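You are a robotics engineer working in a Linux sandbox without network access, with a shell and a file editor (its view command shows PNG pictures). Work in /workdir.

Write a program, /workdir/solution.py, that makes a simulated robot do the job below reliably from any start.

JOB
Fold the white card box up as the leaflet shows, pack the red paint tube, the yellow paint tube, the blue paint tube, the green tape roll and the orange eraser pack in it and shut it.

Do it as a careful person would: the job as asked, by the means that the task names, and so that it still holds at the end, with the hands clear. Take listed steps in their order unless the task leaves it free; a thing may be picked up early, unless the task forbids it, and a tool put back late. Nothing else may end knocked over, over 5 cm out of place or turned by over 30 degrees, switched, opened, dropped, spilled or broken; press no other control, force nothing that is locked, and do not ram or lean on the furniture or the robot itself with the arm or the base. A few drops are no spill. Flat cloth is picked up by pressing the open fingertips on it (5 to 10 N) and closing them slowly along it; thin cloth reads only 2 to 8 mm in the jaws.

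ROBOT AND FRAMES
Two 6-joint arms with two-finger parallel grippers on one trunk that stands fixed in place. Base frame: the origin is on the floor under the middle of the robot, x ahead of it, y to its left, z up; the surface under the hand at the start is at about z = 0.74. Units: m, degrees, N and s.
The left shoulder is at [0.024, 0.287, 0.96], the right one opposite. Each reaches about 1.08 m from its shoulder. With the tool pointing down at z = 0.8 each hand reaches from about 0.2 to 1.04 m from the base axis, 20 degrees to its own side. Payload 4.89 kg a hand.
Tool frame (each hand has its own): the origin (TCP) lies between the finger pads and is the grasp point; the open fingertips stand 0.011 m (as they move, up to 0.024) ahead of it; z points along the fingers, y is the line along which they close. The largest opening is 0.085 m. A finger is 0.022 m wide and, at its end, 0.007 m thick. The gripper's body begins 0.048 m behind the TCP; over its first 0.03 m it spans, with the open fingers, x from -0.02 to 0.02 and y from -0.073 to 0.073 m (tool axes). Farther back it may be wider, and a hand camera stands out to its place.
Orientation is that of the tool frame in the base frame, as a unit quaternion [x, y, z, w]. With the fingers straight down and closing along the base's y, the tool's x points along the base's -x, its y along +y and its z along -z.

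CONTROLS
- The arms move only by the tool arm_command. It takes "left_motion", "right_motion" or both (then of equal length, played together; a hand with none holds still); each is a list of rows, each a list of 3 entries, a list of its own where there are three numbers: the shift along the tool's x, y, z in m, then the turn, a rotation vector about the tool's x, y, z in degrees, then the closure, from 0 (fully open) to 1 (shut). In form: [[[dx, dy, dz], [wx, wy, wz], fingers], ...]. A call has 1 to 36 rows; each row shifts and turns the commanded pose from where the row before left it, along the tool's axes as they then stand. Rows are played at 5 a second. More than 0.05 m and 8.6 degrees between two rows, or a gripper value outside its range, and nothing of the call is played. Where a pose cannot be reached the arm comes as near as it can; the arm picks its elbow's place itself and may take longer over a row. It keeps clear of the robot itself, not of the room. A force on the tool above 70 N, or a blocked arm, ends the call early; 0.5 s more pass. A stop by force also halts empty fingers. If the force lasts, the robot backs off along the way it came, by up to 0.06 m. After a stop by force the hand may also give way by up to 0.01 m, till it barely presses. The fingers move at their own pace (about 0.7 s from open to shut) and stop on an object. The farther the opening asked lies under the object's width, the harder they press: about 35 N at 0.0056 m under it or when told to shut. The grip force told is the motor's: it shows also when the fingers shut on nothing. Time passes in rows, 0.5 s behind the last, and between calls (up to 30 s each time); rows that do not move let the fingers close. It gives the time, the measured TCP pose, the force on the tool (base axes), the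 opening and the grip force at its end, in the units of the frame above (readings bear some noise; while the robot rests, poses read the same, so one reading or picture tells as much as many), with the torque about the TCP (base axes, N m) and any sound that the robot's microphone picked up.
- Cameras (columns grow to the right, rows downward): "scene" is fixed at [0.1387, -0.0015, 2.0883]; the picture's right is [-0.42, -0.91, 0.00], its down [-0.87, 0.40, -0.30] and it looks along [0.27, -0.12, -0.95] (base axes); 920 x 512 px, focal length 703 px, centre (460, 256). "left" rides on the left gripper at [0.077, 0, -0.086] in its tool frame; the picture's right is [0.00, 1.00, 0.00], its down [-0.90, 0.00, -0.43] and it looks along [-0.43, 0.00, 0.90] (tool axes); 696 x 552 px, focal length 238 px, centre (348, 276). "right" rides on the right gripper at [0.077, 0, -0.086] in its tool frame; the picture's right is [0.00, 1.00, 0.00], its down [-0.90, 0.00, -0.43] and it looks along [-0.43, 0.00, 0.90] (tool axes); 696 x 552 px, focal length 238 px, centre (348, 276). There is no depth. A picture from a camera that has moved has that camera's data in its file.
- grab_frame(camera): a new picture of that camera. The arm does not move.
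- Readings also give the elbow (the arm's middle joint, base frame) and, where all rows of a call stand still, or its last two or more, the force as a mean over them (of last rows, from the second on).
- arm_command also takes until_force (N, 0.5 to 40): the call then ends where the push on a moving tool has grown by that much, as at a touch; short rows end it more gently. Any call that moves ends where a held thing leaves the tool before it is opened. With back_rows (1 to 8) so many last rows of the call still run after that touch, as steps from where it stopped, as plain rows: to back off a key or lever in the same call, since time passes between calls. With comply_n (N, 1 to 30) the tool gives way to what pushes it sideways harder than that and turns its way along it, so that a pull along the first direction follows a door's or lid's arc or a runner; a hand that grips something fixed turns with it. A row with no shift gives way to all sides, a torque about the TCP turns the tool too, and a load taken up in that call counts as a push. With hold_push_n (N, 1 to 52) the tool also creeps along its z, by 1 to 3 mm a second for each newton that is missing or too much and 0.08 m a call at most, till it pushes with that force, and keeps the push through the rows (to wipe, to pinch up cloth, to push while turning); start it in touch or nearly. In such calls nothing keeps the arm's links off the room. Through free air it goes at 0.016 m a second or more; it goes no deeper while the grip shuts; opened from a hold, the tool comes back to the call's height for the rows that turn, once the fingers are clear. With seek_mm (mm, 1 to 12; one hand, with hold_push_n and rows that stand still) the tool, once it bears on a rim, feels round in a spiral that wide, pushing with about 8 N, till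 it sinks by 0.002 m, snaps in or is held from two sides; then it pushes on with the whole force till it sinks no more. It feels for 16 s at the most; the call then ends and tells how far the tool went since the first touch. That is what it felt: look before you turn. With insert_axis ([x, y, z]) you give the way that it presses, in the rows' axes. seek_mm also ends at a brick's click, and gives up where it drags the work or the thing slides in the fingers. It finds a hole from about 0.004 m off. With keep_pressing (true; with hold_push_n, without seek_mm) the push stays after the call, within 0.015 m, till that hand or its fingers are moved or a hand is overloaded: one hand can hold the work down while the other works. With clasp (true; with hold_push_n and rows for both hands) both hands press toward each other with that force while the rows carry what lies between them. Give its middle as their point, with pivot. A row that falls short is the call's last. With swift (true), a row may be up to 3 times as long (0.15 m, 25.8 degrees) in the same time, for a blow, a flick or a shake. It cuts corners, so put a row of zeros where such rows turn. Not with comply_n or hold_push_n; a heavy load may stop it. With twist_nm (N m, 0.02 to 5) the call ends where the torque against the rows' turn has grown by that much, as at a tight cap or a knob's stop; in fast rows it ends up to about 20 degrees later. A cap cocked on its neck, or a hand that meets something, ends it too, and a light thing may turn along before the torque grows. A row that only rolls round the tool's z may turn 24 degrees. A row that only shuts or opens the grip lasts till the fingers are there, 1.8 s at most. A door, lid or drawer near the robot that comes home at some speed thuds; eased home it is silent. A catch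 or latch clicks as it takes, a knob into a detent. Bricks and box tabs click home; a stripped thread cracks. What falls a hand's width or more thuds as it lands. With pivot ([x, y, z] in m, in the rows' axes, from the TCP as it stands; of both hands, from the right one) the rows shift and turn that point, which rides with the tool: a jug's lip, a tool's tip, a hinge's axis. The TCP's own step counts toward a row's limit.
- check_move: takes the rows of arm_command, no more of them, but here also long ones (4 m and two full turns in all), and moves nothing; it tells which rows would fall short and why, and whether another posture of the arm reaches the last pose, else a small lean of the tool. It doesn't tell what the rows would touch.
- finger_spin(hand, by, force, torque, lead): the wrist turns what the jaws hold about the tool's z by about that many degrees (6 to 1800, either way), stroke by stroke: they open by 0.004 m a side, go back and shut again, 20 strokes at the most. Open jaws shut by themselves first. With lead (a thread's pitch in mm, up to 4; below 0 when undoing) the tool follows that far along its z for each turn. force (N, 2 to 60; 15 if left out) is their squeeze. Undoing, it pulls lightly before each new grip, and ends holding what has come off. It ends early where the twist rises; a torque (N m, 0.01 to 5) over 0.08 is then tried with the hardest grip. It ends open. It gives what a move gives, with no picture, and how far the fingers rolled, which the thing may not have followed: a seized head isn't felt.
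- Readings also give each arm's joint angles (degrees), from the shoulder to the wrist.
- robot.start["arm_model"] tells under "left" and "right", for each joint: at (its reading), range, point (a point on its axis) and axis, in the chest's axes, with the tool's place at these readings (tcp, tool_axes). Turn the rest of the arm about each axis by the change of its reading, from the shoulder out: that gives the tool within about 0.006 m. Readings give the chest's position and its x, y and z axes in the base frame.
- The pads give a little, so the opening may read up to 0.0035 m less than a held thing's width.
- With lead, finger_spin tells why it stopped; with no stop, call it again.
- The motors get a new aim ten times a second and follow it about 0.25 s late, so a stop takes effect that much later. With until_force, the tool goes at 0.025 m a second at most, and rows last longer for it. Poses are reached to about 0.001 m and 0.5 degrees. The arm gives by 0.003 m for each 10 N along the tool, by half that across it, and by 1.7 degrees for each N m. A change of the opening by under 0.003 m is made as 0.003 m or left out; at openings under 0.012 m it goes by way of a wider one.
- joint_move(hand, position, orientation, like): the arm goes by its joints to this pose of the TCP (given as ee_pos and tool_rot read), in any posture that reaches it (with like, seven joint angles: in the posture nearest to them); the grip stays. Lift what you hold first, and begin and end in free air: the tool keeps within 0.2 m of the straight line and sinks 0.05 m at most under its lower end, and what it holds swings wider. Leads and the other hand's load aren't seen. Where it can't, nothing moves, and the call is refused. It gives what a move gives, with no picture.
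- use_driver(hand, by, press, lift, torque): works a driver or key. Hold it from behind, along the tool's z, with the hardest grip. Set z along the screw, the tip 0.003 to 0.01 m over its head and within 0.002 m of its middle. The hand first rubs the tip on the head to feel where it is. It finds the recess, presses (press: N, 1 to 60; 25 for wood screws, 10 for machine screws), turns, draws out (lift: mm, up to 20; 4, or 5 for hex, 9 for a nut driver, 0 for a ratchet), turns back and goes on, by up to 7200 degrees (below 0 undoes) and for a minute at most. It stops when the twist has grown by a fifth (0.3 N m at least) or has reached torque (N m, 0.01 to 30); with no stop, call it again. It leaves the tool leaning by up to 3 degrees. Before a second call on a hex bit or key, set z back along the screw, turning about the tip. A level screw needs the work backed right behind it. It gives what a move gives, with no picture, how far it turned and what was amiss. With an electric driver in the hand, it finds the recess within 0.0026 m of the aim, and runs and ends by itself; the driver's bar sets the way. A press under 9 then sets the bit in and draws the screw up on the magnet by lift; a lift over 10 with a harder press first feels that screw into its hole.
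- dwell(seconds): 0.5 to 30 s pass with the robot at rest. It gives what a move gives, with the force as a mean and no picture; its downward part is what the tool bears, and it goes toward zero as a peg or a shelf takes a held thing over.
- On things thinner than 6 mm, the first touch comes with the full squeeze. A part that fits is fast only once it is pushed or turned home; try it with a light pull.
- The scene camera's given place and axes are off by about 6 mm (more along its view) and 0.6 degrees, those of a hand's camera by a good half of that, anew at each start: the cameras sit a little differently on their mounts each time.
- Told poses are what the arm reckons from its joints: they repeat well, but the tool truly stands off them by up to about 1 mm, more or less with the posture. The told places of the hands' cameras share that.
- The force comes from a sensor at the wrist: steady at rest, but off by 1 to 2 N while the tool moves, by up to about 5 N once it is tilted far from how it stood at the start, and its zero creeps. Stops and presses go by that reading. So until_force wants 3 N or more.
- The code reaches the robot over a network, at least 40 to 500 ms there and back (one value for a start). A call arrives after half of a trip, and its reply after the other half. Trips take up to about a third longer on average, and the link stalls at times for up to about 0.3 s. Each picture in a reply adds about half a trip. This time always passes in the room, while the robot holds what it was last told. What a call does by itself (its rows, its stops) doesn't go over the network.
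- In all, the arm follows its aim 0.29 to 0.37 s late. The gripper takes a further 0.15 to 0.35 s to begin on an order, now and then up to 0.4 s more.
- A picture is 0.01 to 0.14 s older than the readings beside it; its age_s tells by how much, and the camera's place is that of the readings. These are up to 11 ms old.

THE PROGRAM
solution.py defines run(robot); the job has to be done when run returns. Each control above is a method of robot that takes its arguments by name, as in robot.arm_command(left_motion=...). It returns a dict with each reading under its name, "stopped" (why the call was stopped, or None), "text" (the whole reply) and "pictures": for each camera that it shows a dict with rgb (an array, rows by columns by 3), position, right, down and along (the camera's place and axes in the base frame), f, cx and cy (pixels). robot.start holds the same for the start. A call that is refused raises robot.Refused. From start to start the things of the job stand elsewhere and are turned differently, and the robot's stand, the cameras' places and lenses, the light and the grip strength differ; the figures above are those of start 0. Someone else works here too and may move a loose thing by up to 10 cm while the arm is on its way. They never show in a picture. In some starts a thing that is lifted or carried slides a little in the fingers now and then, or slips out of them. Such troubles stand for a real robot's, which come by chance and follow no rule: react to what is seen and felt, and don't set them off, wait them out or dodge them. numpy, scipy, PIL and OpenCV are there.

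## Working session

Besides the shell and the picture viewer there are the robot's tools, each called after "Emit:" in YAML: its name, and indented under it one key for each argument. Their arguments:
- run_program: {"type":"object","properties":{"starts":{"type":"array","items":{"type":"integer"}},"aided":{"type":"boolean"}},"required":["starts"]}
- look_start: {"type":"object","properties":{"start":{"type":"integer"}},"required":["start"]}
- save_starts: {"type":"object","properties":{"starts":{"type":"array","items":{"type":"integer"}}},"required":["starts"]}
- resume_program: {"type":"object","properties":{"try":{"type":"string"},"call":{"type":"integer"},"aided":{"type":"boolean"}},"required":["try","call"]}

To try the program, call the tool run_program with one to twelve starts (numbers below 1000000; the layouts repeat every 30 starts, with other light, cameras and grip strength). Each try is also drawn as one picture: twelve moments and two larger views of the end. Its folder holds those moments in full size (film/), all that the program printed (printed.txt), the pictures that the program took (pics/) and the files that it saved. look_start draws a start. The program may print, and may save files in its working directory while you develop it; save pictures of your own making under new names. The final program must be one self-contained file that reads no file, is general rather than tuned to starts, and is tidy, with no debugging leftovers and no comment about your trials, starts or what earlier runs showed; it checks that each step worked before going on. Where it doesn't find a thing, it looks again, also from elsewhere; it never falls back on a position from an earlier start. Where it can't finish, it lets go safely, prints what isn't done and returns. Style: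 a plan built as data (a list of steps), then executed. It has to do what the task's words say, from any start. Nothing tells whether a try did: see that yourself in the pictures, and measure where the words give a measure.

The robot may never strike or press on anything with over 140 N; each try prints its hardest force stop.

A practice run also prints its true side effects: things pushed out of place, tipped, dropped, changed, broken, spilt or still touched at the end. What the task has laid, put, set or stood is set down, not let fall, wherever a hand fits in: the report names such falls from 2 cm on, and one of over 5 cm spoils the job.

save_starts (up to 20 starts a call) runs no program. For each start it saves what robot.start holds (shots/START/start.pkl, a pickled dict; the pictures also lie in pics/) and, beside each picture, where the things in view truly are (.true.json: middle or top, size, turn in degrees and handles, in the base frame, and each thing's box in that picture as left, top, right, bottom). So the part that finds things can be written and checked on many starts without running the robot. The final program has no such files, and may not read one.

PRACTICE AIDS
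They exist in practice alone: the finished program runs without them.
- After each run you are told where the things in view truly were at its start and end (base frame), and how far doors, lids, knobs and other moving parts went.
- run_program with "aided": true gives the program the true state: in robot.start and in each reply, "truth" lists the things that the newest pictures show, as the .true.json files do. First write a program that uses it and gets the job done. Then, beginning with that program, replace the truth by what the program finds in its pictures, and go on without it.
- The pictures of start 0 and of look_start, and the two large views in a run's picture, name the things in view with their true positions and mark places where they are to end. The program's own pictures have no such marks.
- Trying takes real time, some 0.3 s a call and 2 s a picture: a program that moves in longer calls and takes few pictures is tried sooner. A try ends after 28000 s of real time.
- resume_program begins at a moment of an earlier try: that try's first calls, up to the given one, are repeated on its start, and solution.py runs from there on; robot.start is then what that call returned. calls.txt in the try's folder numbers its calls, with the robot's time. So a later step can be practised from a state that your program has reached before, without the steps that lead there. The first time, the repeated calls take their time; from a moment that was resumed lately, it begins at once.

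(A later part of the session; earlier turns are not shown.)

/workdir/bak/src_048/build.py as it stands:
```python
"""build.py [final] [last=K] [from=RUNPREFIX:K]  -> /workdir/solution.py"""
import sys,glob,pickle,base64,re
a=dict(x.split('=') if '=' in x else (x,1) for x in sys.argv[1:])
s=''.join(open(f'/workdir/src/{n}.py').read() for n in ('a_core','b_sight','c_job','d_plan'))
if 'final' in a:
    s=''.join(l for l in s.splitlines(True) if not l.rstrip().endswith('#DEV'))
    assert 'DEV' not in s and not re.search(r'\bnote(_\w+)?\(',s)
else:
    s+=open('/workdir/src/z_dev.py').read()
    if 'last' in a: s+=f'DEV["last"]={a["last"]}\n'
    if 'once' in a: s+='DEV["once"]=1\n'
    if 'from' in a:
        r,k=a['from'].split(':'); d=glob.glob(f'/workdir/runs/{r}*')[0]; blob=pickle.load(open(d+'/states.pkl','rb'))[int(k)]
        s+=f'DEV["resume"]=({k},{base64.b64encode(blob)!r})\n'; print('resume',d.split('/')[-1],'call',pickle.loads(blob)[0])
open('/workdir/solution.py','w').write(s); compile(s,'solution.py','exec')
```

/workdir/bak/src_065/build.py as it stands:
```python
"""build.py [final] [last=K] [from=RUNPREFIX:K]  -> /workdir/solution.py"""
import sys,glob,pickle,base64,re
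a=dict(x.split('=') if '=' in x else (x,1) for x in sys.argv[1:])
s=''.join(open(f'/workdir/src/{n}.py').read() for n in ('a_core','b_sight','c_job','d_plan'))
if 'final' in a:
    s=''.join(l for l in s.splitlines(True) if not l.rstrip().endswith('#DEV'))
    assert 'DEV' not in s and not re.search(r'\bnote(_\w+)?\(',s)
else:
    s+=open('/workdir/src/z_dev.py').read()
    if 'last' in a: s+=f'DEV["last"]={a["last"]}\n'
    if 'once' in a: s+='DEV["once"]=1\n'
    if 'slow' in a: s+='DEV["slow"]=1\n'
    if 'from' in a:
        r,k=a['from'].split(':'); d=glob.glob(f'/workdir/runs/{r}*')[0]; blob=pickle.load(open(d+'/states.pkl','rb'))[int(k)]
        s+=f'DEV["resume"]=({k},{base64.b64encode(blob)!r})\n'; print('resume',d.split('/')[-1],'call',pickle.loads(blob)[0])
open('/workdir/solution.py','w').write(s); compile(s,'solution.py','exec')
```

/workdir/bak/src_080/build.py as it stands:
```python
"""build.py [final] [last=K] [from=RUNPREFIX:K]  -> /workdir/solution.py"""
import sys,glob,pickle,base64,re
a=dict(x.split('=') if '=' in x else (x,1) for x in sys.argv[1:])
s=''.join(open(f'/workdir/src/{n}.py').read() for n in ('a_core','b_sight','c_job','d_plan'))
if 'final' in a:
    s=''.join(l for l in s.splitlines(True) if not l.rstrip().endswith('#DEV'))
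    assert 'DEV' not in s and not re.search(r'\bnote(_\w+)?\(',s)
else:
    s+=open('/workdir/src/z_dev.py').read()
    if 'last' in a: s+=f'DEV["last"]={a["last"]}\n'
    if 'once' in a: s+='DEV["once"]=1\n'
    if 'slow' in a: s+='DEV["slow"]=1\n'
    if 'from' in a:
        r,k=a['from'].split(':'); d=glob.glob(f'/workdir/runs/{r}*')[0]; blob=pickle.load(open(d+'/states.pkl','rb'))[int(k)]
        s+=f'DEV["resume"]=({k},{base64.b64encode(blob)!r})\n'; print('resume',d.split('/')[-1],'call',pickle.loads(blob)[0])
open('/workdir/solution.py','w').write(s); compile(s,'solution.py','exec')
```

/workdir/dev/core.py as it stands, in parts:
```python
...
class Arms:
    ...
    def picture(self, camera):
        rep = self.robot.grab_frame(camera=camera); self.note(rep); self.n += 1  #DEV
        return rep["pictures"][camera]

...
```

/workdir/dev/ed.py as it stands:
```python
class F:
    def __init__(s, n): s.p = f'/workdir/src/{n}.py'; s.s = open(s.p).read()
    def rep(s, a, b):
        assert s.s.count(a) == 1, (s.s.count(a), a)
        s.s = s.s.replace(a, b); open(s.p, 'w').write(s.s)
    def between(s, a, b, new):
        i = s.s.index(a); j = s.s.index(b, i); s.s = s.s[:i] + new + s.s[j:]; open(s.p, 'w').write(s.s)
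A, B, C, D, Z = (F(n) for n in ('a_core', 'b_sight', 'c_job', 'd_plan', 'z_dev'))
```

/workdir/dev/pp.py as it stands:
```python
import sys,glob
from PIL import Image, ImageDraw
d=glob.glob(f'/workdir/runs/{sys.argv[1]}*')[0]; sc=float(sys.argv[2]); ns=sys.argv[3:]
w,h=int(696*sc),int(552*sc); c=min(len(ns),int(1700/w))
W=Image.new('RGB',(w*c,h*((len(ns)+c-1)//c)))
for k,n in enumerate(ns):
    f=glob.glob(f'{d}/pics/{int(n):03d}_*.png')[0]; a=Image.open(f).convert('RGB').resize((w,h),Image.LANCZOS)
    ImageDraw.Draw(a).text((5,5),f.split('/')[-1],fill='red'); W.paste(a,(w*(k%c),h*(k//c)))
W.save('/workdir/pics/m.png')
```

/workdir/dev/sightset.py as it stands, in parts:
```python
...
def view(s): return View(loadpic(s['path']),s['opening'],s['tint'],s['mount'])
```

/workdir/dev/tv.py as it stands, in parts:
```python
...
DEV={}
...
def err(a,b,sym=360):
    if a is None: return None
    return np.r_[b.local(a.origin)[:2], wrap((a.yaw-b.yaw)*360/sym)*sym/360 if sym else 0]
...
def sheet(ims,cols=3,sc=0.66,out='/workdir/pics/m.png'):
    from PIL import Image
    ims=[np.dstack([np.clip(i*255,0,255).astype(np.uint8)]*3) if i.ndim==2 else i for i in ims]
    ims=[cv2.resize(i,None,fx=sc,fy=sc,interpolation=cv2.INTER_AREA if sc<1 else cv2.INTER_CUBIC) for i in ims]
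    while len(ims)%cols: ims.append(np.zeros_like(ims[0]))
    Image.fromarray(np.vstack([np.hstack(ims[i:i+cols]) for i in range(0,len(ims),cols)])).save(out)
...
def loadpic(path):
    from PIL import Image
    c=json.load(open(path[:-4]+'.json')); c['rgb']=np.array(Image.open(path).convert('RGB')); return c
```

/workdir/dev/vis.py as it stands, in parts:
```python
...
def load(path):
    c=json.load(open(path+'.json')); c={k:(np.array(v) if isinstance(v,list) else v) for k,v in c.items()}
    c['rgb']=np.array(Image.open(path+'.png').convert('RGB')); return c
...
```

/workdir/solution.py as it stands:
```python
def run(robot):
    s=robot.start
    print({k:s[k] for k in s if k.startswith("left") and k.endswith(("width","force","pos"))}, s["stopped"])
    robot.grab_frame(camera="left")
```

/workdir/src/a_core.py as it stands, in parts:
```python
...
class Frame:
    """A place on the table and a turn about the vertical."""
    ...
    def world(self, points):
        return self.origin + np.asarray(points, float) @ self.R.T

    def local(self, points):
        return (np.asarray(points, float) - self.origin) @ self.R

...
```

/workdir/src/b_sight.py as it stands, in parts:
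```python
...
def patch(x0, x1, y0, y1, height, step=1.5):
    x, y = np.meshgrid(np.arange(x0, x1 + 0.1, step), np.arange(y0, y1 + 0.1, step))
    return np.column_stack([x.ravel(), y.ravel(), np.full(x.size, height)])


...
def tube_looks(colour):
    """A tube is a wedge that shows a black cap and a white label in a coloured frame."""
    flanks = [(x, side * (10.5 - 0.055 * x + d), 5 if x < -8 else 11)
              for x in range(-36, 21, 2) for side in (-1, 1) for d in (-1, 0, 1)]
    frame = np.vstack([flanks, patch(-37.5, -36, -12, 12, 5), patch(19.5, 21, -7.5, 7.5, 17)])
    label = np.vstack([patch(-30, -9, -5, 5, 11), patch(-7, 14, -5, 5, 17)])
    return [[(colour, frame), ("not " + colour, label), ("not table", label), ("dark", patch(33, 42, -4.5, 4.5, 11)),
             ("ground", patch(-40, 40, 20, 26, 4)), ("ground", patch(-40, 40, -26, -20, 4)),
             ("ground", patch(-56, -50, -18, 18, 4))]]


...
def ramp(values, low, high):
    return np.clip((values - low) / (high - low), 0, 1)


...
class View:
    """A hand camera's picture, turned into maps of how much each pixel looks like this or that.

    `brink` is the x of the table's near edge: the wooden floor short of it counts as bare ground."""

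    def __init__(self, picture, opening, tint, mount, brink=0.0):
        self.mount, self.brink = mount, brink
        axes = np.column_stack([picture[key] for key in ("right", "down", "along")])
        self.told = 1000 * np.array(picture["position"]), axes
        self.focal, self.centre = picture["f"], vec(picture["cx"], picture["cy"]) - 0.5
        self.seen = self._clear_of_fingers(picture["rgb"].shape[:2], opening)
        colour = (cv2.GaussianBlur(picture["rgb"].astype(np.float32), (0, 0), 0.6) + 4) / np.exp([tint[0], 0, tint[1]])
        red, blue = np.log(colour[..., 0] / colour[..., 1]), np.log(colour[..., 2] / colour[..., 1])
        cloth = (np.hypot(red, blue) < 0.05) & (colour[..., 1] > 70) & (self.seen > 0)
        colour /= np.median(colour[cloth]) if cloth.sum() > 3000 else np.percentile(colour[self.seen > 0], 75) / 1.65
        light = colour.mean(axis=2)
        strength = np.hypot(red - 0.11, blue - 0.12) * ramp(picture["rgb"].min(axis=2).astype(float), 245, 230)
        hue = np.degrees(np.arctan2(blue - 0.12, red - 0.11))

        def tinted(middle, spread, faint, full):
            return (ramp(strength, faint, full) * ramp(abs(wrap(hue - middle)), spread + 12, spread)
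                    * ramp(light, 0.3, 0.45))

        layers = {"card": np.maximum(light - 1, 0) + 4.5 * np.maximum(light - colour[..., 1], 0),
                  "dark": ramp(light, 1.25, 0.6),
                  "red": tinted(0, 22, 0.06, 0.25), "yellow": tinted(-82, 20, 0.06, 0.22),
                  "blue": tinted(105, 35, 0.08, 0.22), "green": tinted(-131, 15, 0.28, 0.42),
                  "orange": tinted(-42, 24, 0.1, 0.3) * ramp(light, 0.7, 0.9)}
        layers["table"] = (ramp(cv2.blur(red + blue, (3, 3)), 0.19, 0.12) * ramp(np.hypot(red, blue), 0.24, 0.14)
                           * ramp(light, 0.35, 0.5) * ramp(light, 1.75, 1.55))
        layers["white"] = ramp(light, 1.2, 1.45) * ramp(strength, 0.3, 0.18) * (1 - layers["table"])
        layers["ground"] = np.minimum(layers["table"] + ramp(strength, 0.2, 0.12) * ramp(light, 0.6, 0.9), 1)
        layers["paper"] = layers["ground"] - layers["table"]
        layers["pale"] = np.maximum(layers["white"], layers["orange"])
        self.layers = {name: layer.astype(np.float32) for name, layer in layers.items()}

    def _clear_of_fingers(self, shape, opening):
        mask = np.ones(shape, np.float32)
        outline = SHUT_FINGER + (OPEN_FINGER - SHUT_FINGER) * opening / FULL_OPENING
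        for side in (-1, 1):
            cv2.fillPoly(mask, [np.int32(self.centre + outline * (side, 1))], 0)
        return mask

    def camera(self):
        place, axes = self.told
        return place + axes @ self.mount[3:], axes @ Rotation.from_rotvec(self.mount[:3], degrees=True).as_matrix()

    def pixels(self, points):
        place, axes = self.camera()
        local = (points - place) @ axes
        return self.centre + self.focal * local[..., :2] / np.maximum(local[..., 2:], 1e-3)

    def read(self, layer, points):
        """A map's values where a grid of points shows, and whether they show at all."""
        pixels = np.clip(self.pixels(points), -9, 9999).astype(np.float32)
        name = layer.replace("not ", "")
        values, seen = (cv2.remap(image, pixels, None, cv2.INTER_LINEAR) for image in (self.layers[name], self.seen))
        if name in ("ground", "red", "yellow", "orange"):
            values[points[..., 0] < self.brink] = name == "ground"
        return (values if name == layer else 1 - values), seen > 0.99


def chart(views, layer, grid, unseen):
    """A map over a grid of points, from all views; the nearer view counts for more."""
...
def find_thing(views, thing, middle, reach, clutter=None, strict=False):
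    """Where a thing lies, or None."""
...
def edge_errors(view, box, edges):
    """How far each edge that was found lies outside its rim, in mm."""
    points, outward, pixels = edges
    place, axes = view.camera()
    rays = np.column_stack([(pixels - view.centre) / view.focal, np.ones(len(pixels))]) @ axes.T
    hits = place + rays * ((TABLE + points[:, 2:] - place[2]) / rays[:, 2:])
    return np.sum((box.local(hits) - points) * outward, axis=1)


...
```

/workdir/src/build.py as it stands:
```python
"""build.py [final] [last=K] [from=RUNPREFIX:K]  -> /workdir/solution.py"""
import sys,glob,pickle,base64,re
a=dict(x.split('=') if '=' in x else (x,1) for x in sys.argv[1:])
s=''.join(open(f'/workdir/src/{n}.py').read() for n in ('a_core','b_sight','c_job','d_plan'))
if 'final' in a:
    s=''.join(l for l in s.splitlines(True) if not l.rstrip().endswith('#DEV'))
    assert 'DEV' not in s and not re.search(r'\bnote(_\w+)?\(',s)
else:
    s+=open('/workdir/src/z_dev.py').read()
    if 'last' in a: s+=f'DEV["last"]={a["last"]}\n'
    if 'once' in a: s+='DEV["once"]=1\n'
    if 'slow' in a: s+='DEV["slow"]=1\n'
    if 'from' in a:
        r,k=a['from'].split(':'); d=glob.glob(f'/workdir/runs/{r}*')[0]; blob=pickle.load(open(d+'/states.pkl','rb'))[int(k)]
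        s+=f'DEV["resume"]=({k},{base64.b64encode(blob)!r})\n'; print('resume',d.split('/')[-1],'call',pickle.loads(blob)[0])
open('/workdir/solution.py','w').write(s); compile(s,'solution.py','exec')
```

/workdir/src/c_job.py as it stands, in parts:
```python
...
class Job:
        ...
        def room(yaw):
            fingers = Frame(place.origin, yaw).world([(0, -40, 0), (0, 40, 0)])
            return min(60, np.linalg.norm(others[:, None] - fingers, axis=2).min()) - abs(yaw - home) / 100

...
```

Emit:
resume_program:
  try: "086_start194"
  call: 284
  aided: true

```text
start 194: the program ran to its end; ended at 610 s after 1 calls; force stops 0; side effects: none; picture: runs/089_start194/film.png
truly, at the start (base frame, m): white card box middle [0.672, 0.092, 0.741], turned -82.0 degrees; red paint tube middle [0.508, 0.343, 0.75], turned -31.0 degrees; white card box inside top [0.674, 0.092, 0.743], turned -82.0 degrees; yellow paint tube middle [0.803, 0.292, 0.75], turned -173.0 degrees; blue paint tube middle [0.656, 0.393, 0.75], turned -4.0 degrees; green tape roll middle [0.644, -0.186, 0.749], turned 0.0 degrees; orange eraser pack middle [0.535, -0.131, 0.749], turned -40.0 degrees; white card box right front ear middle [0.595, -0.039, 0.741], turned to -0.0 degrees (shut 90.0, open 0.0); brass thumb nut middle [0.585, 0.512, 0.754], turned 90.0 degrees; brass thumb nut middle [0.535, 0.512, 0.754], turned 90.0 degrees; leather washer middle [0.635, 0.512, 0.758], turned 90.0 degrees; fittings board middle [0.645, 0.512, 0.749], turned -90.0 degrees; leather washer middle [0.685, 0.512, 0.758], turned 90.0 degrees; white card box right side middle [0.689, -0.026, 0.741], turned to 0.0 degrees (shut 90.0, open 0.0); white card box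 left front ear middle [0.563, 0.196, 0.741], turned to -0.0 degrees (shut 90.0, open 0.0); white card box left side middle [0.656, 0.21, 0.741], turned to 0.0 degrees (shut 90.0, open 0.0)
truly, at the end (base frame, m): white card box middle [0.535, 0.023, 0.741], turned -89.0 degrees; red paint tube middle [0.466, 0.292, 0.75], turned -37.0 degrees; white card box inside top [0.537, 0.023, 0.743], turned -89.0 degrees; yellow paint tube middle [0.803, 0.292, 0.75], turned -173.0 degrees; blue paint tube middle [0.656, 0.393, 0.75], turned -4.0 degrees; green tape roll middle [0.644, -0.186, 0.749], turned 0.0 degrees; orange eraser pack middle [0.534, -0.207, 0.749], turned -40.0 degrees; brass thumb nut middle [0.535, 0.512, 0.754], turned 90.0 degrees; brass thumb nut middle [0.585, 0.512, 0.754], turned 90.0 degrees; leather washer middle [0.635, 0.512, 0.758], turned 90.0 degrees; fittings board middle [0.645, 0.512, 0.749], turned -90.0 degrees; white card box left side middle [0.535, 0.12, 0.764], turned to 88.7 degrees (shut 90.0, open 0.0); leather washer middle [0.685, 0.512, 0.758], turned 90.0 degrees; white card box left front ear middle [0.469, 0.09, 0.765], turned to 89.6 degrees (shut 90.0, open 0.0); white card box left back ear middle [0.598, 0.095, 0.764], turned to 94.7 degrees (shut 90.0, open 0.0); white card box left lid wing middle [0.652, 0.115, 0.84], turned to 93.7 degrees (shut 90.0, open 0.0)
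truly, parts that move: white card box right front ear turns from 90 (shut) to 0 (open) degrees: -0 at the start, -36.5 to 148.9 on the way, 89.6 at the end; white card box right side turns from 90 (shut) to 0 (open) degrees: 0 at the start, 0 to 148.6 on the way, 88.7 at the end; white card box left front ear turns from 90 (shut) to 0 (open) degrees: -0 at the start, -37.1 to 154.9 on the way, 89.6 at the end; white card box left side turns from 90 (shut) to 0 (open) degrees: 0 at the start, 0 to 148.8 on the way, 88.7 at the end; white card box left back ear turns from 90 (shut) to 0 (open) degrees: 0 at the start, -37.1 to 162.5 on the way, 94.7 at the end; white card box front wall turns from 90 (shut) to 0 (open) degrees: -0 at the start, -0 to 92.2 on the way, 89.4 at the end; white card box wall top turns from 90 (shut) to 0 (open) degrees: -0 at the start, -0 to 97.8 on the way, 80.9 at the end; white card box inner wall turns from 90 (shut) to 0 (open) degrees: 0 at the start, -1.3 to 101.9 on the way, 98.1 at the end
{'left_ee_pos': [0.5099, 0.3424, 0.8014], 'left_contact_force': [-0.5, 0.1, -1.6], 'left_mean force': [-0.48, 0.14, -1.55], 'left_width': 0.0208, 'left_finger_force': 0.0} None
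```

```bash
cd /workdir; python3 src/build.py; cp solution.py /tmp/sol_dev.py; sed -n 1,60p dev/sighttest.py; ls dev/*.py | tr '\n' ' '; grep -m3 -E "room|mount" runs/087_start194/log.txt
```

```text
from sightset import *
from multiprocessing import Pool
cv2.setNumThreads(1)
S=[s for r in ('065_start24','065_start0','065_start10','065_start16','065_start2') for s in sights(r,15) if not (s['k']==24 and s['call']>sights(r,24)[2]['call'])]
def locate(v,g):
    if 'refit_box' in globals(): return refit_box([v],TRAY_RIM,g)
    return fit_box([v],TRAY_RIM,g) or find_box([v],TRAY_RIM,g.origin,130,g.yaw+np.arange(-60,61,4))
def one(s):
    v=view(s); ref=locate(v,s['box']); f=DEV['fit']; rng=np.random.default_rng(s['call']); out=''; t=time.time()
    if ref is None: return s,f,'noref',0,None
    for d,a in ((5,2),(10,3),(10,3),(18,5),(18,5),(30,8),(60,15),(95,30)):
        g=Frame(ref.origin+d*level(rng.uniform(0,360)),ref.yaw+rng.uniform(-a,a)); b=locate(v,g)
        out+='-' if b is None else '.' if b.gap(ref,100)<2 else 'x' if b.gap(ref,100)<8 else 'X'
    return s,f,out,(time.time()-t)/8,err(ref,s['box'])
if __name__=='__main__':
    R=Pool(4).map(one,S)
    for s,f,o,t,e in R:
        if o.strip('.') and len(sys.argv)>1: print(s['run'][4:],s['k'],s['call'],f,o,e)
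    import collections; print(collections.Counter(''.join(r[2] for r in R)),np.mean([r[3] for r in R]))
    print('bloat',np.percentile([float(re.search(r'bloat(\S+)',r[1])[1]) for r in R if r[2]!='noref'],[0,10,50,90,100]))
dev/boxset.py dev/core.py dev/data.py dev/devtools.py dev/e1.py dev/e2.py dev/e3.py dev/e4.py dev/e5.py dev/e5_lid.py dev/e6.py dev/e6_lid.py dev/e6_tuck.py dev/e7.py dev/ed.py dev/ends.py dev/fold.py dev/fold7.py dev/items_view.py dev/lib0.py dev/mont.py dev/ov.py dev/pp.py dev/reach.py dev/sightset.py dev/sighttest.py dev/sv.py dev/tv.py dev/vis.py dev/x_grip.py dev/x_grip2.py dev/x_grip3.py dev/x_grip4.py dev/x_grip5.py dev/x_grip6.py dev/x_grip7.py dev/x_grip8.py dev/x_probe.py [5] room [ 449.9 -257.4  989.9  490.6]
[14] mount left [-0.01, 0.27, -0.04, -0.68, 4.36, 0.4] n488/506 eig182 bare0.00 bloat-0.19 rms0.25
[23] mount right [0.07, -0.18, 0.04, -0.29, 0.97, 2.2] n486/506 eig181 bare0.00 bloat-0.18 rms0.23
```

```bash
cd /workdir/dev; cat sightset.py | head -40; cat tv.py | head -40
```

```text
from tv import *
import pickle,re,glob,os
def sights(run,kmin=14):
    d='/workdir/runs/'+run
    grabs=[int(l.split()[0]) for l in open(d+'/calls.txt') if 'grab_frame' in l]
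    pics=sorted(glob.glob(d+'/pics/*.png'))[3:]
    st=pickle.load(open(d+'/states.pkl','rb')); k=0; out=[]
    lines=open(d+'/log.txt').read().split('\n')
    for i,l in enumerate(lines):
        if l.startswith('== '): k=int(l.split()[1])
        m=re.match(r'\[(\d+)\] sight (.*)',l)
        if m and k>=kmin and int(m[1]) in grabs:
            p=pics[grabs.index(int(m[1]))]; hand=p.split('_')[-1][:-4]
            s=pickle.loads(st[min(k+1,max(st))])[1]
            out.append(dict(run=run,call=int(m[1]),k=k,path=p,hand=hand,box=Frame(*s['box'][1:]),tint=s['tints'][hand],mount=s['mounts'][hand],log=m[2],true=lines[i+1].split(')')[0].strip(),
               opening=(21.7 if k in (18,19,20) else 43 if k==21 else 31 if k==22 else 0)))
    return out
def view(s): return View(loadpic(s['path']),s['opening'],s['tint'],s['mount'])
import sys,time; sys.path.insert(0,'/workdir/dev')
from data import *
DEV={}
exec(open('/workdir/src/a_core.py').read()+open('/workdir/src/b_sight.py').read())
np.set_printoptions(precision=1,suppress=True,linewidth=170)
def tf(t): return Frame([t['centre'][0]*1000,t['centre'][1]*1000,740],t['yaw'])
def err(a,b,sym=360):
    if a is None: return None
    return np.r_[b.local(a.origin)[:2], wrap((a.yaw-b.yaw)*360/sym)*sym/360 if sym else 0]
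def mk(v,mount=None,tint=None): return View(v['pic'],v['width'],table_tint(v['pic']['rgb']) if tint is None else tint,np.zeros(6) if mount is None else mount)
def sheet(ims,cols=3,sc=0.66,out='/workdir/pics/m.png'):
    from PIL import Image
    ims=[np.dstack([np.clip(i*255,0,255).astype(np.uint8)]*3) if i.ndim==2 else i for i in ims]
    ims=[cv2.resize(i,None,fx=sc,fy=sc,interpolation=cv2.INTER_AREA if sc<1 else cv2.INTER_CUBIC) for i in ims]
    while len(ims)%cols: ims.append(np.zeros_like(ims[0]))
    Image.fromarray(np.vstack([np.hstack(ims[i:i+cols]) for i in range(0,len(ims),cols)])).save(out)
def draw(v,rgb,rims,box,reach=3):
    im=(rgb*(0.5+0.5*v.seen[...,None])).astype(np.uint8).copy()
    for p in v.pixels(box.world(rim_points(v,rims,box)[0])): cv2.circle(im,tuple(np.int32(np.clip(p,-99,999)+.5)),1,(255,0,0),-1)
    for p in find_edges(v,rims,box,reach)[2]: cv2.circle(im,tuple(np.int32(p+.5)),0,(0,0,255),-1)
    return im
def loadpic(path):
    from PIL import Image
    c=json.load(open(path[:-4]+'.json')); c['rgb']=np.array(Image.open(path).convert('RGB')); return c
```

```bash
cd /workdir/dev; cat > /tmp/x.py <<'E'
from sightset import *
st=pickle.loads(pickle.load(open('/workdir/runs/087_start194/states.pkl','rb'))[18])[1]
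T=Frame(vec(466,292,740),-37); th=THINGS['red paint tube']; ims=[]
for n,h in ((341,120),(344,58)):
    pic=loadpic(f'/workdir/runs/086_start194/pics/{n}_left.png')
    for brink in (0,430,440,450,460):
        v=View(pic,49,st['tints']['left'],st['mounts']['left'],brink)
        p=find_thing([v],th,T.origin,h); print(n,brink,err(p,T),round(DEV['score'],2))
    v=View(pic,49,st['tints']['left'],st['mounts']['left'],450)
    for P in (T,Frame(T.at(-20,0),T.yaw)):
        print([(l,round(float(v.read(l,P.world(pts)[None])[0].mean()),2)) for l,pts in th.looks[0]])
    c=v.pixels(T.origin).astype(int); sl=np.s_[c[1]-100:c[1]+80,c[0]-70:c[0]+70]
    im=pic['rgb'].copy()
    for l,pts in th.looks[0]:
        if l in('red','dark'):
            for q in v.pixels(T.world(pts)): cv2.circle(im,tuple(np.int32(q+.5)),0,(0,255,255),-1)
    ims+=[pic['rgb'][sl],im[sl],v.layers['red'][sl],v.layers['dark'][sl],v.layers['ground'][sl]]
sheet(ims,5,2.2)
E
PYTHONPATH=/workdir/dev:$PYTHONPATH python3 /tmp/x.py
```

```text
341 0 [-16.8   2.4 173. ] 0.17
341 430 [-18.2   2.6 173. ] 0.32
341 440 [-18.2   2.6 173. ] 0.34
341 450 [-14.   2. 175.] 0.33
341 460 [-14.   2. 175.] 0.23
[('red', 0.24), ('not red', 1.0), ('not table', 1.0), ('dark', 0.71), ('ground', 1.0), ('ground', 1.0), ('ground', 1.0)]
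[('red', 0.07), ('not red', 1.0), ('not table', 1.0), ('dark', 0.05), ('ground', 1.0), ('ground', 1.0), ('ground', 1.0)]
344 0 [-17.6   1.8 175. ] 0.17
344 430 [-19.   2. 175.] 0.31
344 440 [-20.4   2.2 175. ] 0.34
344 450 [-20.4   2.2 175. ] 0.28
344 460 [-13.4   1.2 177. ] 0.17
[('red', 0.23), ('not red', 1.0), ('not table', 1.0), ('dark', 0.78), ('ground', 1.0), ('ground', 1.0), ('ground', 1.0)]
[('red', 0.08), ('not red', 1.0), ('not table', 1.0), ('dark', 0.06), ('ground', 1.0), ('ground', 1.0), ('ground', 1.0)]
```

View /workdir/pics/m.png

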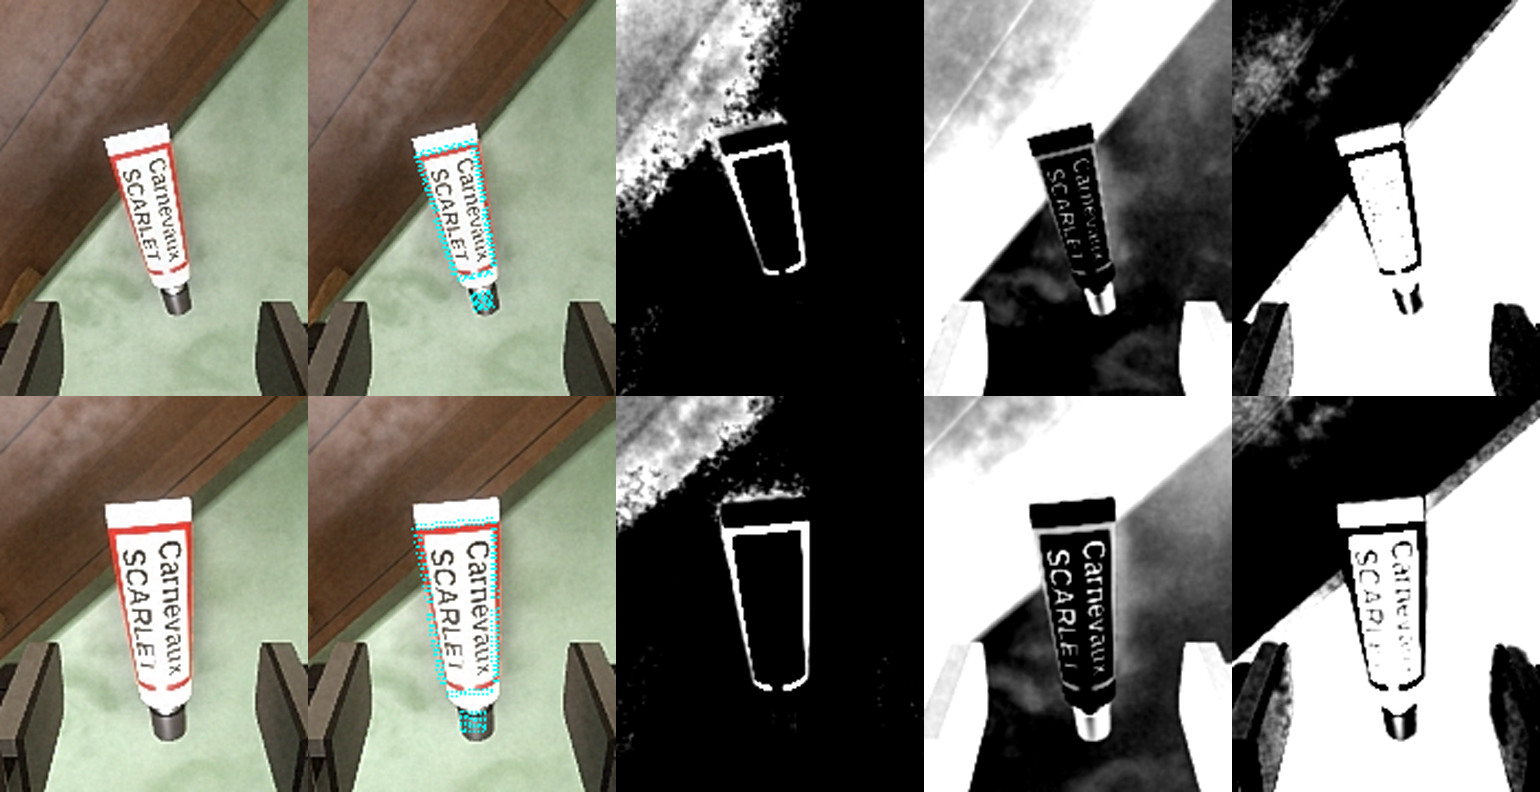

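```bash
cd /workdir; ls runs/087_start194/pics | head -8; python3 dev/pp.py 086_start194 0.6 471 476 482 485 504 508 511 531
```

```text
000_left.json
000_left.png
000_right.json
000_right.png
000_scene.json
000_scene.png
003_left.json
003_left.png
```

View /workdir/pics/m.png

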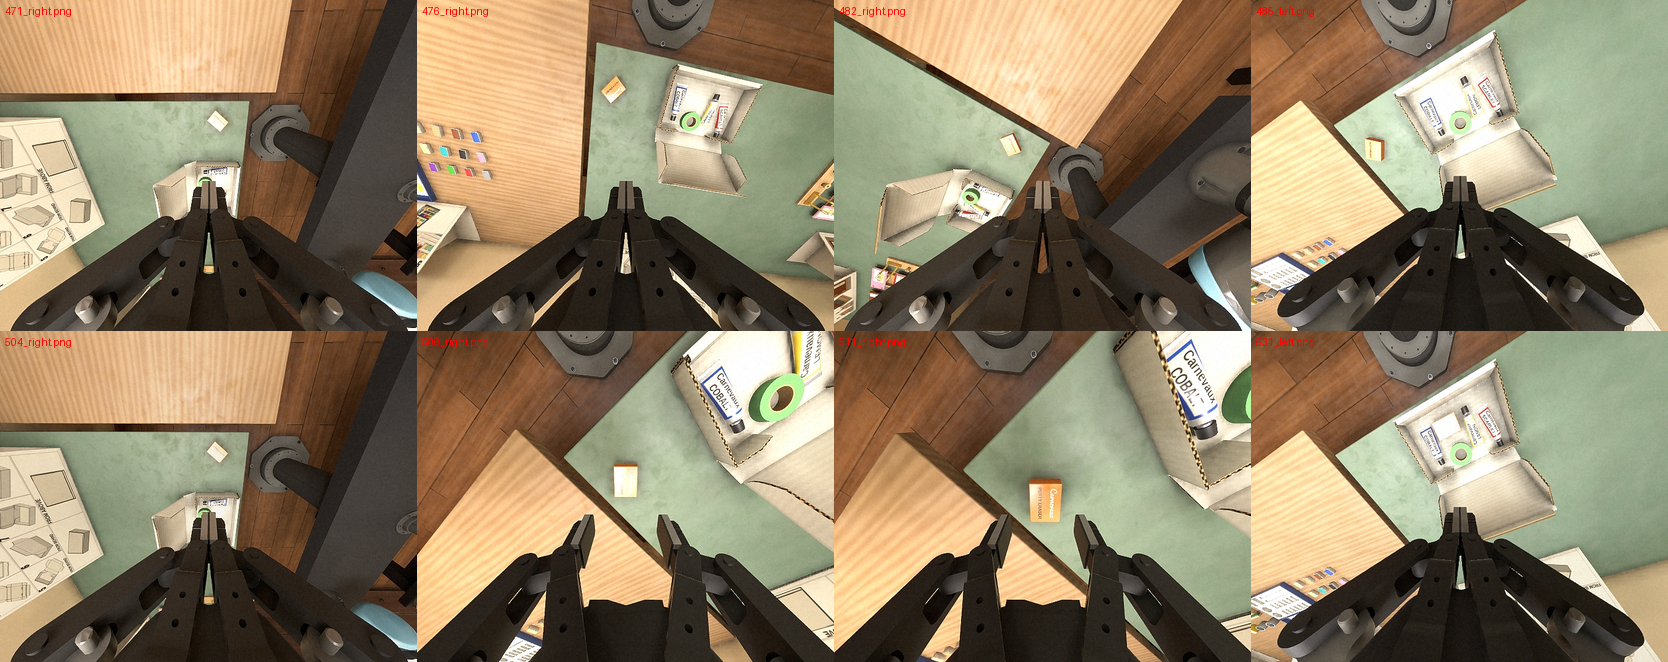

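```bash
cd /workdir/dev; cat > /tmp/x.py <<'E'
from sightset import *
st=pickle.loads(pickle.load(open('/workdir/runs/087_start194/states.pkl','rb'))[18])[1]
T=Frame(vec(534,-207,740),-40); th=THINGS['orange eraser pack']; ims=[]; room=st['room']
def V(n):
    f=glob.glob(f'/workdir/runs/086_start194/pics/{n}_*.png')[0]; h=f.split('_')[-1][:-4]
    return View(loadpic(f),0,st['tints'][h],st['mounts'][h],room[0,0]),loadpic(f)
for ns in ((469,471),(469,471,474,476),(469,471,474,476,479,482),(502,504),(471,),(476,),(482,)):
    vs=[V(n)[0] for n in ns]
    p=find_thing(vs,th,room.mean(axis=0),np.ptp(room,axis=0)/2+120,st['clutter']); print(ns,err(p,T,180),round(DEV['score'],2),end=' | ')
    for parts in th.looks:
        print([round(float(chart(vs,l,T.world(pts)[None],0.3).mean()),2) for l,pts in parts],end=' ')
    print()
for n in (471,476,482):
    v,pic=V(n); c=v.pixels(T.origin).astype(int); sl=np.s_[c[1]-40:c[1]+40,c[0]-40:c[0]+40]
    ims+=[pic['rgb'][sl]]+[v.layers[k][sl] for k in ('orange','white','pale','table')]
sheet(ims,5,2.5)
E
PYTHONPATH=/workdir/dev:$PYTHONPATH python3 /tmp/x.py
```

```text
(469, 471) [ 1.1  1.7 -2. ] 0.32 | [0.01, 1.0, 1.0, 0.99, 0.97, 0.99] [1.0, 0.4, 1.0, 0.87, 0.95, 0.86, 0.95] 
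(469, 471, 474, 476) [-1.1  1.2 -2. ] 0.4 | [0.41, 1.0, 0.96, 0.99, 0.99, 0.98] [1.0, 0.77, 0.82, 0.77, 0.97, 0.93, 0.87] 
(469, 471, 474, 476, 479, 482) None 0.24 | [0.25, 1.0, 0.98, 0.98, 0.97, 0.99] [1.0, 0.64, 0.54, 0.86, 0.82, 0.87, 0.92] 
(502, 504) [1.  0.3 0. ] 0.61 | [0.03, 1.0, 1.0, 0.99, 0.97, 0.98] [1.0, 0.9, 1.0, 0.88, 0.94, 0.85, 0.94] 
(471,) [ 1.1  1.7 -2. ] 0.32 | [0.01, 1.0, 1.0, 0.99, 0.97, 0.99] [1.0, 0.4, 1.0, 0.87, 0.95, 0.86, 0.95] 
(476,) [-1.3 -1.6 -4. ] 0.58 | [0.63, 1.0, 0.96, 1.0, 1.0, 0.97] [1.0, 0.99, 0.73, 0.8, 0.99, 0.98, 0.89] 
(482,) None 0.18 | [0.04, 1.0, 1.0, 0.97, 0.93, 1.0] [1.0, 0.48, 0.13, 1.0, 0.64, 0.8, 1.0] 
```

View /workdir/pics/m.png

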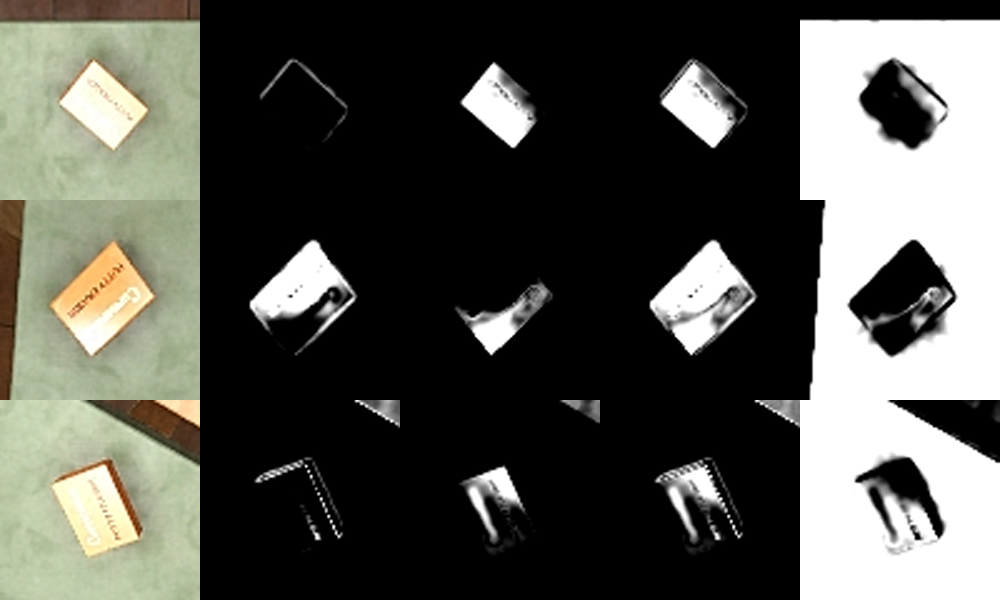

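```bash
cd /workdir/dev; cat > thingtest.py <<'E'
from sightset import *
from multiprocessing import Pool
cv2.setNumThreads(1)
def cases(run):
    d='/workdir/runs/'+run; st=pickle.load(open(d+'/states.pkl','rb'))
    grabs=[int(l.split()[0]) for l in open(d+'/calls.txt') if 'grab_frame' in l]; pics=sorted(glob.glob(d+'/pics/*.png'))[3:]
    s=pickle.loads(st[min(4,max(st))])[1]; out=[]; last=0; used=set()
    for l in open(d+'/log.txt'):
        m=re.match(r'\[(\d+)\]|== .*@call (\d+)',l)
        if m: last=int(m[1] or m[2])
        m=re.match(r'\s+(\w+) (120|58|put) \((\S+) (\S+) (\S+)\) (\S+) true \((\S+) (\S+) (\S+)\)',l)
        if m:
            name=[n for n in THINGS if n.startswith(m[1])][0]; e=Frame(vec(float(m[3]),float(m[4]),740),float(m[5]))
            T=Frame(e.at(float(m[7]),float(m[8])),e.yaw+float(m[9])); h=40 if m[2]=='put' else int(m[2])
            for g,p in zip(grabs,pics):
                if g>last and g<last+14 and g not in used:
                    c=1000*np.array(json.load(open(p[:-4]+'.json'))['position'])
                    if np.linalg.norm(c[:2]-T.origin[:2])<125 and abs(c[2]-740-106-(120 if h==40 else h))<14:
                        used.add(g); hand=p.split('_')[-1][:-4]
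                        out.append(dict(run=run,path=p,name=name,T=T,h=h,tint=s['tints'][hand],mount=s['mounts'][hand],brink=s['room'][0,0])); break
    return out
def one(c):
    th=THINGS[c['name']]; v=View(loadpic(c['path']),th.width+20,c['tint'],c['mount'],c['brink'])
    p=find_thing([v],th,c['T'].origin+vec(3,-2,0),c['h']); return err(p,c['T'],th.symmetry),DEV['score']
if __name__=='__main__':
    C=[c for r in sorted(glob.glob('/workdir/runs/0[678]*')) if int(r[14:17]) in (68,69,70,72,80) for c in cases(r[14:])]
    st=pickle.loads(pickle.load(open('/workdir/runs/087_start194/states.pkl','rb'))[18])[1]
    for n,h in ((341,120),(344,58)): C.append(dict(run='194',path=f'/workdir/runs/086_start194/pics/{n}_left.png',name='red paint tube',T=Frame(vec(466,292,740),-37),h=h,tint=st['tints']['left'],mount=st['mounts']['left'],brink=450))
    R=Pool(os.cpu_count()).map(one,C)
    for n in THINGS:
        for h in (120,58,40):
            r=[x for c,x in zip(C,R) if c['name']==n and c['h']==h]; E=np.array([e for e,s in r if e is not None])
            print(n[:3],h,len(r),'none',len(r)-len(E),'mean',E.mean(0),'max',abs(E).max(0),'score',np.round(np.percentile([s for e,s in r],[0,10,50]),2).tolist())
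    for c,(e,s) in zip(C,R):
        if e is None or abs(e[:2]).max()>6 or abs(e[2])>8: print(c['path'][14:],c['name'][:3],c['h'],e,round(s,2))
E
nproc; time PYTHONPATH=/workdir/dev:$PYTHONPATH python3 thingtest.py
```

```text
2
red 120 42 none 0 mean [1.8 0.1 4. ] max [ 14.   2. 175.] score [0.2, 0.38, 0.53]
red 58 42 none 0 mean [ 1.9 -0.   4.1] max [ 20.4   2.2 175. ] score [0.25, 0.43, 0.56]
red 40 36 none 0 mean [ 2.1 -0.1 -0. ] max [4.2 1.2 3. ] score [0.4, 0.43, 0.54]
yel 120 37 none 0 mean [ 2.2  0.1 -0.1] max [5.3 1.5 2. ] score [0.35, 0.45, 0.57]
yel 58 36 none 0 mean [2.3 0.2 0.1] max [4.4 1.6 2. ] score [0.45, 0.52, 0.63]
yel 40 33 none 0 mean [ 1.9 -0.1  0.2] max [4.  1.1 3. ] score [0.2, 0.29, 0.45]
blu 120 34 none 0 mean [1.8 0.1 0. ] max [4.3 1.4 3. ] score [0.36, 0.45, 0.5]
blu 58 34 none 0 mean [ 2.1  0.  -0. ] max [4.3 2.3 4. ] score [0.4, 0.46, 0.51]
blu 40 32 none 0 mean [ 1.4 -0.1 -0. ] max [3.  1.4 2. ] score [0.26, 0.34, 0.44]
gre 120 44 none 1 mean [-0.3 -0.4  0. ] max [2. 2. 0.] score [0.19, 0.94, 0.96]
gre 58 43 none 1 mean [-0.7 -0.5  0. ] max [4. 5. 0.] score [0.22, 0.91, 0.93]
gre 40 44 none 0 mean [0.2 0.1 0. ] max [2. 2. 0.] score [0.94, 0.95, 0.96]
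ora 120 46 none 0 mean [ 0.6 -0.1 -0.2] max [3.2 1.5 2. ] score [0.61, 0.69, 0.93]
ora 58 46 none 0 mean [-0.   0.1 -0.1] max [2.2 1.8 2. ] score [0.81, 0.87, 0.92]
ora 40 46 none 0 mean [ 0.9 -0.  -0. ] max [4. 2. 2.] score [0.53, 0.59, 0.68]
069_start20/pics/039_right.png gre 120 None 0.19
069_start20/pics/042_right.png gre 58 None 0.22
086_start194/pics/341_left.png red 120 [-14.   2. 175.] 0.33
086_start194/pics/344_left.png red 58 [-20.4   2.2 175. ] 0.28
real	1m8.266s
user	2m0.085s
sys	0m10.696s
```

```bash
cd /workdir/dev; python3 - <<'E'
from ed import *
B.rep('''("not table", label), ("dark", patch(33, 42, -4.5, 4.5, 11)),''','''("not table", label), ("cap", patch(33, 42, -4.5, 4.5, 11)),''')
B.rep('''    `brink` is the x of the table's near edge: the wooden floor short of it counts as bare ground."""
''','''    `brink` is the x of the table's near edge. The dark wooden floor short of it counts as bare ground."""
''')
B.rep('''        self.mount, self.brink = mount, brink
''','''        self.mount, self.brink, rgb = mount, brink, picture["rgb"].astype(np.float32)
''')
B.rep('''self._clear_of_fingers(picture["rgb"].shape[:2], opening)''','''self._clear_of_fingers(rgb.shape[:2], opening)''')
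B.rep('''cv2.GaussianBlur(picture["rgb"].astype(np.float32), (0, 0), 0.6)''','''cv2.GaussianBlur(rgb, (0, 0), 0.6)''')
B.rep('''ramp(picture["rgb"].min(axis=2).astype(float), 245, 230)''','''ramp(rgb.min(axis=2), 245, 230)''')
B.rep('''                           * ramp(light, 0.35, 0.5) * ramp(light, 1.75, 1.55))''','''                           * ramp(light, 0.35, 0.5) * ramp(light, 1.75, 1.55) * ramp(rgb[..., 0], 250, 238))''')
B.rep('''        layers["pale"] = np.maximum(layers["white"], layers["orange"])
''','''        layers["pale"] = np.maximum(layers["white"], layers["orange"])
        floor = self.hits(np.dstack(np.indices(light.shape)[::-1]), TABLE)[..., 0] < brink
        layers["ground"][floor] = 1
        layers["cap"] = layers["dark"] * np.where(floor, 0.5, 1)
        for name in ("red", "yellow", "orange"):
            layers[name] *= np.where(floor, cv2.dilate(layers["white"], np.ones((9, 9))), 1)
''')
B.rep('''    def read(self, layer, points):''','''    def hits(self, pixels, heights):
        """The points at these heights that show at these pixels."""
        place, axes = self.camera()
        rays = (pixels - self.centre) / self.focal @ axes.T[:2] + axes[:, 2]
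        return place + rays * (heights - place[2]) / np.minimum(rays[..., 2:], -1e-3)

    def read(self, layer, points):''')
B.rep('''        if name in ("ground", "red", "yellow", "orange"):
            values[points[..., 0] < self.brink] = name == "ground"
''','')
B.rep('''    place, axes = view.camera()
    rays = np.column_stack([(pixels - view.centre) / view.focal, np.ones(len(pixels))]) @ axes.T
    hits = place + rays * ((TABLE + points[:, 2:] - place[2]) / rays[:, 2:])
    return np.sum((box.local(hits) - points) * outward, axis=1)''','''    return np.sum((box.local(view.hits(pixels, TABLE + points[:, 2:])) - points) * outward, axis=1)''')
E
PYTHONPATH=/workdir/dev:$PYTHONPATH python3 thingtest.py;  PYTHONPATH=/workdir/dev:$PYTHONPATH python3 /tmp/x.py; cat boxset.py | head -30
```

```text
red 120 42 none 0 mean [ 2.2  0.1 -0.1] max [4.4 1.5 2. ] score [0.2, 0.4, 0.53]
red 58 42 none 0 mean [ 2.4 -0.   0. ] max [5.4 1.7 2. ] score [0.25, 0.47, 0.56]
red 40 36 none 0 mean [ 2.1 -0.1 -0. ] max [4.2 1.2 3. ] score [0.4, 0.43, 0.54]
yel 120 37 none 0 mean [ 2.2  0.2 -0.1] max [5.3 1.5 2. ] score [0.36, 0.45, 0.57]
yel 58 36 none 0 mean [2.6 0.2 0.1] max [7.6 1.6 2. ] score [0.46, 0.53, 0.63]
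yel 40 33 none 0 mean [ 1.8 -0.   0.2] max [4.  1.1 3. ] score [0.21, 0.29, 0.45]
blu 120 34 none 0 mean [1.8 0.1 0. ] max [4.3 1.4 3. ] score [0.36, 0.45, 0.5]
blu 58 34 none 0 mean [ 2.1  0.  -0. ] max [4.3 2.3 4. ] score [0.4, 0.46, 0.51]
blu 40 32 none 0 mean [ 1.4 -0.1 -0. ] max [3.  1.4 2. ] score [0.26, 0.34, 0.44]
gre 120 44 none 1 mean [-0.3 -0.4  0. ] max [2. 2. 0.] score [0.19, 0.94, 0.96]
gre 58 43 none 1 mean [-0.7 -0.5  0. ] max [4. 5. 0.] score [0.22, 0.91, 0.93]
gre 40 44 none 0 mean [0.2 0.1 0. ] max [2. 2. 0.] score [0.94, 0.95, 0.96]
ora 120 46 none 0 mean [ 0.6 -0.1 -0.2] max [3.2 1.5 2. ] score [0.61, 0.69, 0.93]
ora 58 46 none 0 mean [-0.   0.1 -0.1] max [2.2 1.8 2. ] score [0.81, 0.87, 0.92]
ora 40 46 none 0 mean [ 0.9 -0.  -0. ] max [4. 2. 2.] score [0.53, 0.59, 0.68]
068_start13/pics/351_left.png yel 58 [ 7.6 -0.8 -1. ] 0.51
069_start20/pics/039_right.png gre 120 None 0.19
069_start20/pics/042_right.png gre 58 None 0.22
(469, 471) [1.  0.3 0. ] 0.65 | [0.01, 1.0, 1.0, 0.99, 0.97, 0.99] [1.0, 0.95, 1.0, 0.87, 0.95, 0.86, 0.95] 
(469, 471, 474, 476) [-1.1  1.2 -2. ] 0.57 | [0.41, 1.0, 0.96, 0.99, 0.99, 0.98] [1.0, 0.97, 0.94, 0.77, 0.97, 0.93, 0.87] 
(469, 471, 474, 476, 479, 482) [ 0.2 -0.3  0. ] 0.49 | [0.25, 1.0, 0.98, 0.98, 0.97, 0.99] [1.0, 0.95, 0.91, 0.86, 0.82, 0.87, 0.92] 
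(502, 504) [1.  0.3 0. ] 0.64 | [0.03, 1.0, 1.0, 0.99, 0.97, 0.98] [1.0, 0.95, 1.0, 0.88, 0.94, 0.85, 0.94] 
(471,) [1.  0.3 0. ] 0.65 | [0.01, 1.0, 1.0, 0.99, 0.97, 0.99] [1.0, 0.95, 1.0, 0.87, 0.95, 0.86, 0.95] 
(476,) [-1.1  1.2 -2. ] 0.67 | [0.63, 1.0, 0.96, 1.0, 1.0, 0.97] [1.0, 0.99, 0.91, 0.8, 0.99, 0.98, 0.89] 
(482,) [ 2.2 -1.2  2. ] 0.49 | [0.04, 1.0, 1.0, 0.97, 0.93, 1.0] [1.0, 0.93, 0.86, 1.0, 0.64, 0.8, 1.0] 
from sightset import *
def inbox(run):
    d='/workdir/runs/'+run; S=pickle.load(open(d+'/states.pkl','rb'))
    if 23 not in S: return []
    n0,st,_=pickle.loads(S[23])
    grabs=[int(l.split()[0]) for l in open(d+'/calls.txt') if 'grab_frame' in l]; pics=sorted(glob.glob(d+'/pics/*.png'))[3:]
    f=[p for g,p in zip(grabs,pics) if g>n0][1]
    return [(run,loadpic(f),st)]
RUNS=[os.path.basename(r) for r in sorted(glob.glob('/workdir/runs/06[589]_*')+glob.glob('/workdir/runs/0[7-9]*'))]
```

```bash
cd /workdir/dev; cat > /tmp/y.py <<'E'
from thingtest import *
ims=[]
for c in cases('068_start13')+cases('069_start20'):
    if any(k in c['path'] for k in ('13/pics/351_','20/pics/042_')):
        th=THINGS[c['name']]; pic=loadpic(c['path']); v=View(pic,49,c['tint'],c['mount'],c['brink']); T=c['T']; print(T.origin,T.yaw,c['brink'])
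        for dx in (0,2,4,7.6): print(dx,[(l,round(float(v.read(l,Frame(T.at(dx,0),T.yaw).world(pts)[None])[0].mean()),2)) for l,pts in th.looks[0]])
        q=v.pixels(T.origin).astype(int); sl=np.s_[q[1]-90:q[1]+90,q[0]-70:q[0]+70]
        ims+=[pic['rgb'][sl]]+[v.layers[k][sl] for k in (th.looks[0][0][0],'cap','ground','white')]
sheet(ims,5,1.6)
E
PYTHONPATH=/workdir/dev:$PYTHONPATH python3 /tmp/y.py
```

```text
[404.  291.9 740. ] 119.0 353.6202309538809
0 [('yellow', 0.43), ('not yellow', 1.0), ('not table', 1.0), ('cap', 0.99), ('ground', 1.0), ('ground', 1.0), ('ground', 1.0)]
2 [('yellow', 0.44), ('not yellow', 0.98), ('not table', 0.99), ('cap', 1.0), ('ground', 1.0), ('ground', 1.0), ('ground', 1.0)]
4 [('yellow', 0.46), ('not yellow', 0.96), ('not table', 0.99), ('cap', 0.99), ('ground', 1.0), ('ground', 1.0), ('ground', 1.0)]
7.6 [('yellow', 0.51), ('not yellow', 0.96), ('not table', 0.99), ('cap', 0.96), ('ground', 1.0), ('ground', 1.0), ('ground', 1.0)]
[ 336. -257.  740.] 0.0 355.99007513530773
0 [('green', 0.96), ('not green', 0.97)]
2 [('green', 0.91), ('not green', 0.93)]
4 [('green', 0.78), ('not green', 0.88)]
7.6 [('green', 0.48), ('not green', 0.76)]
```

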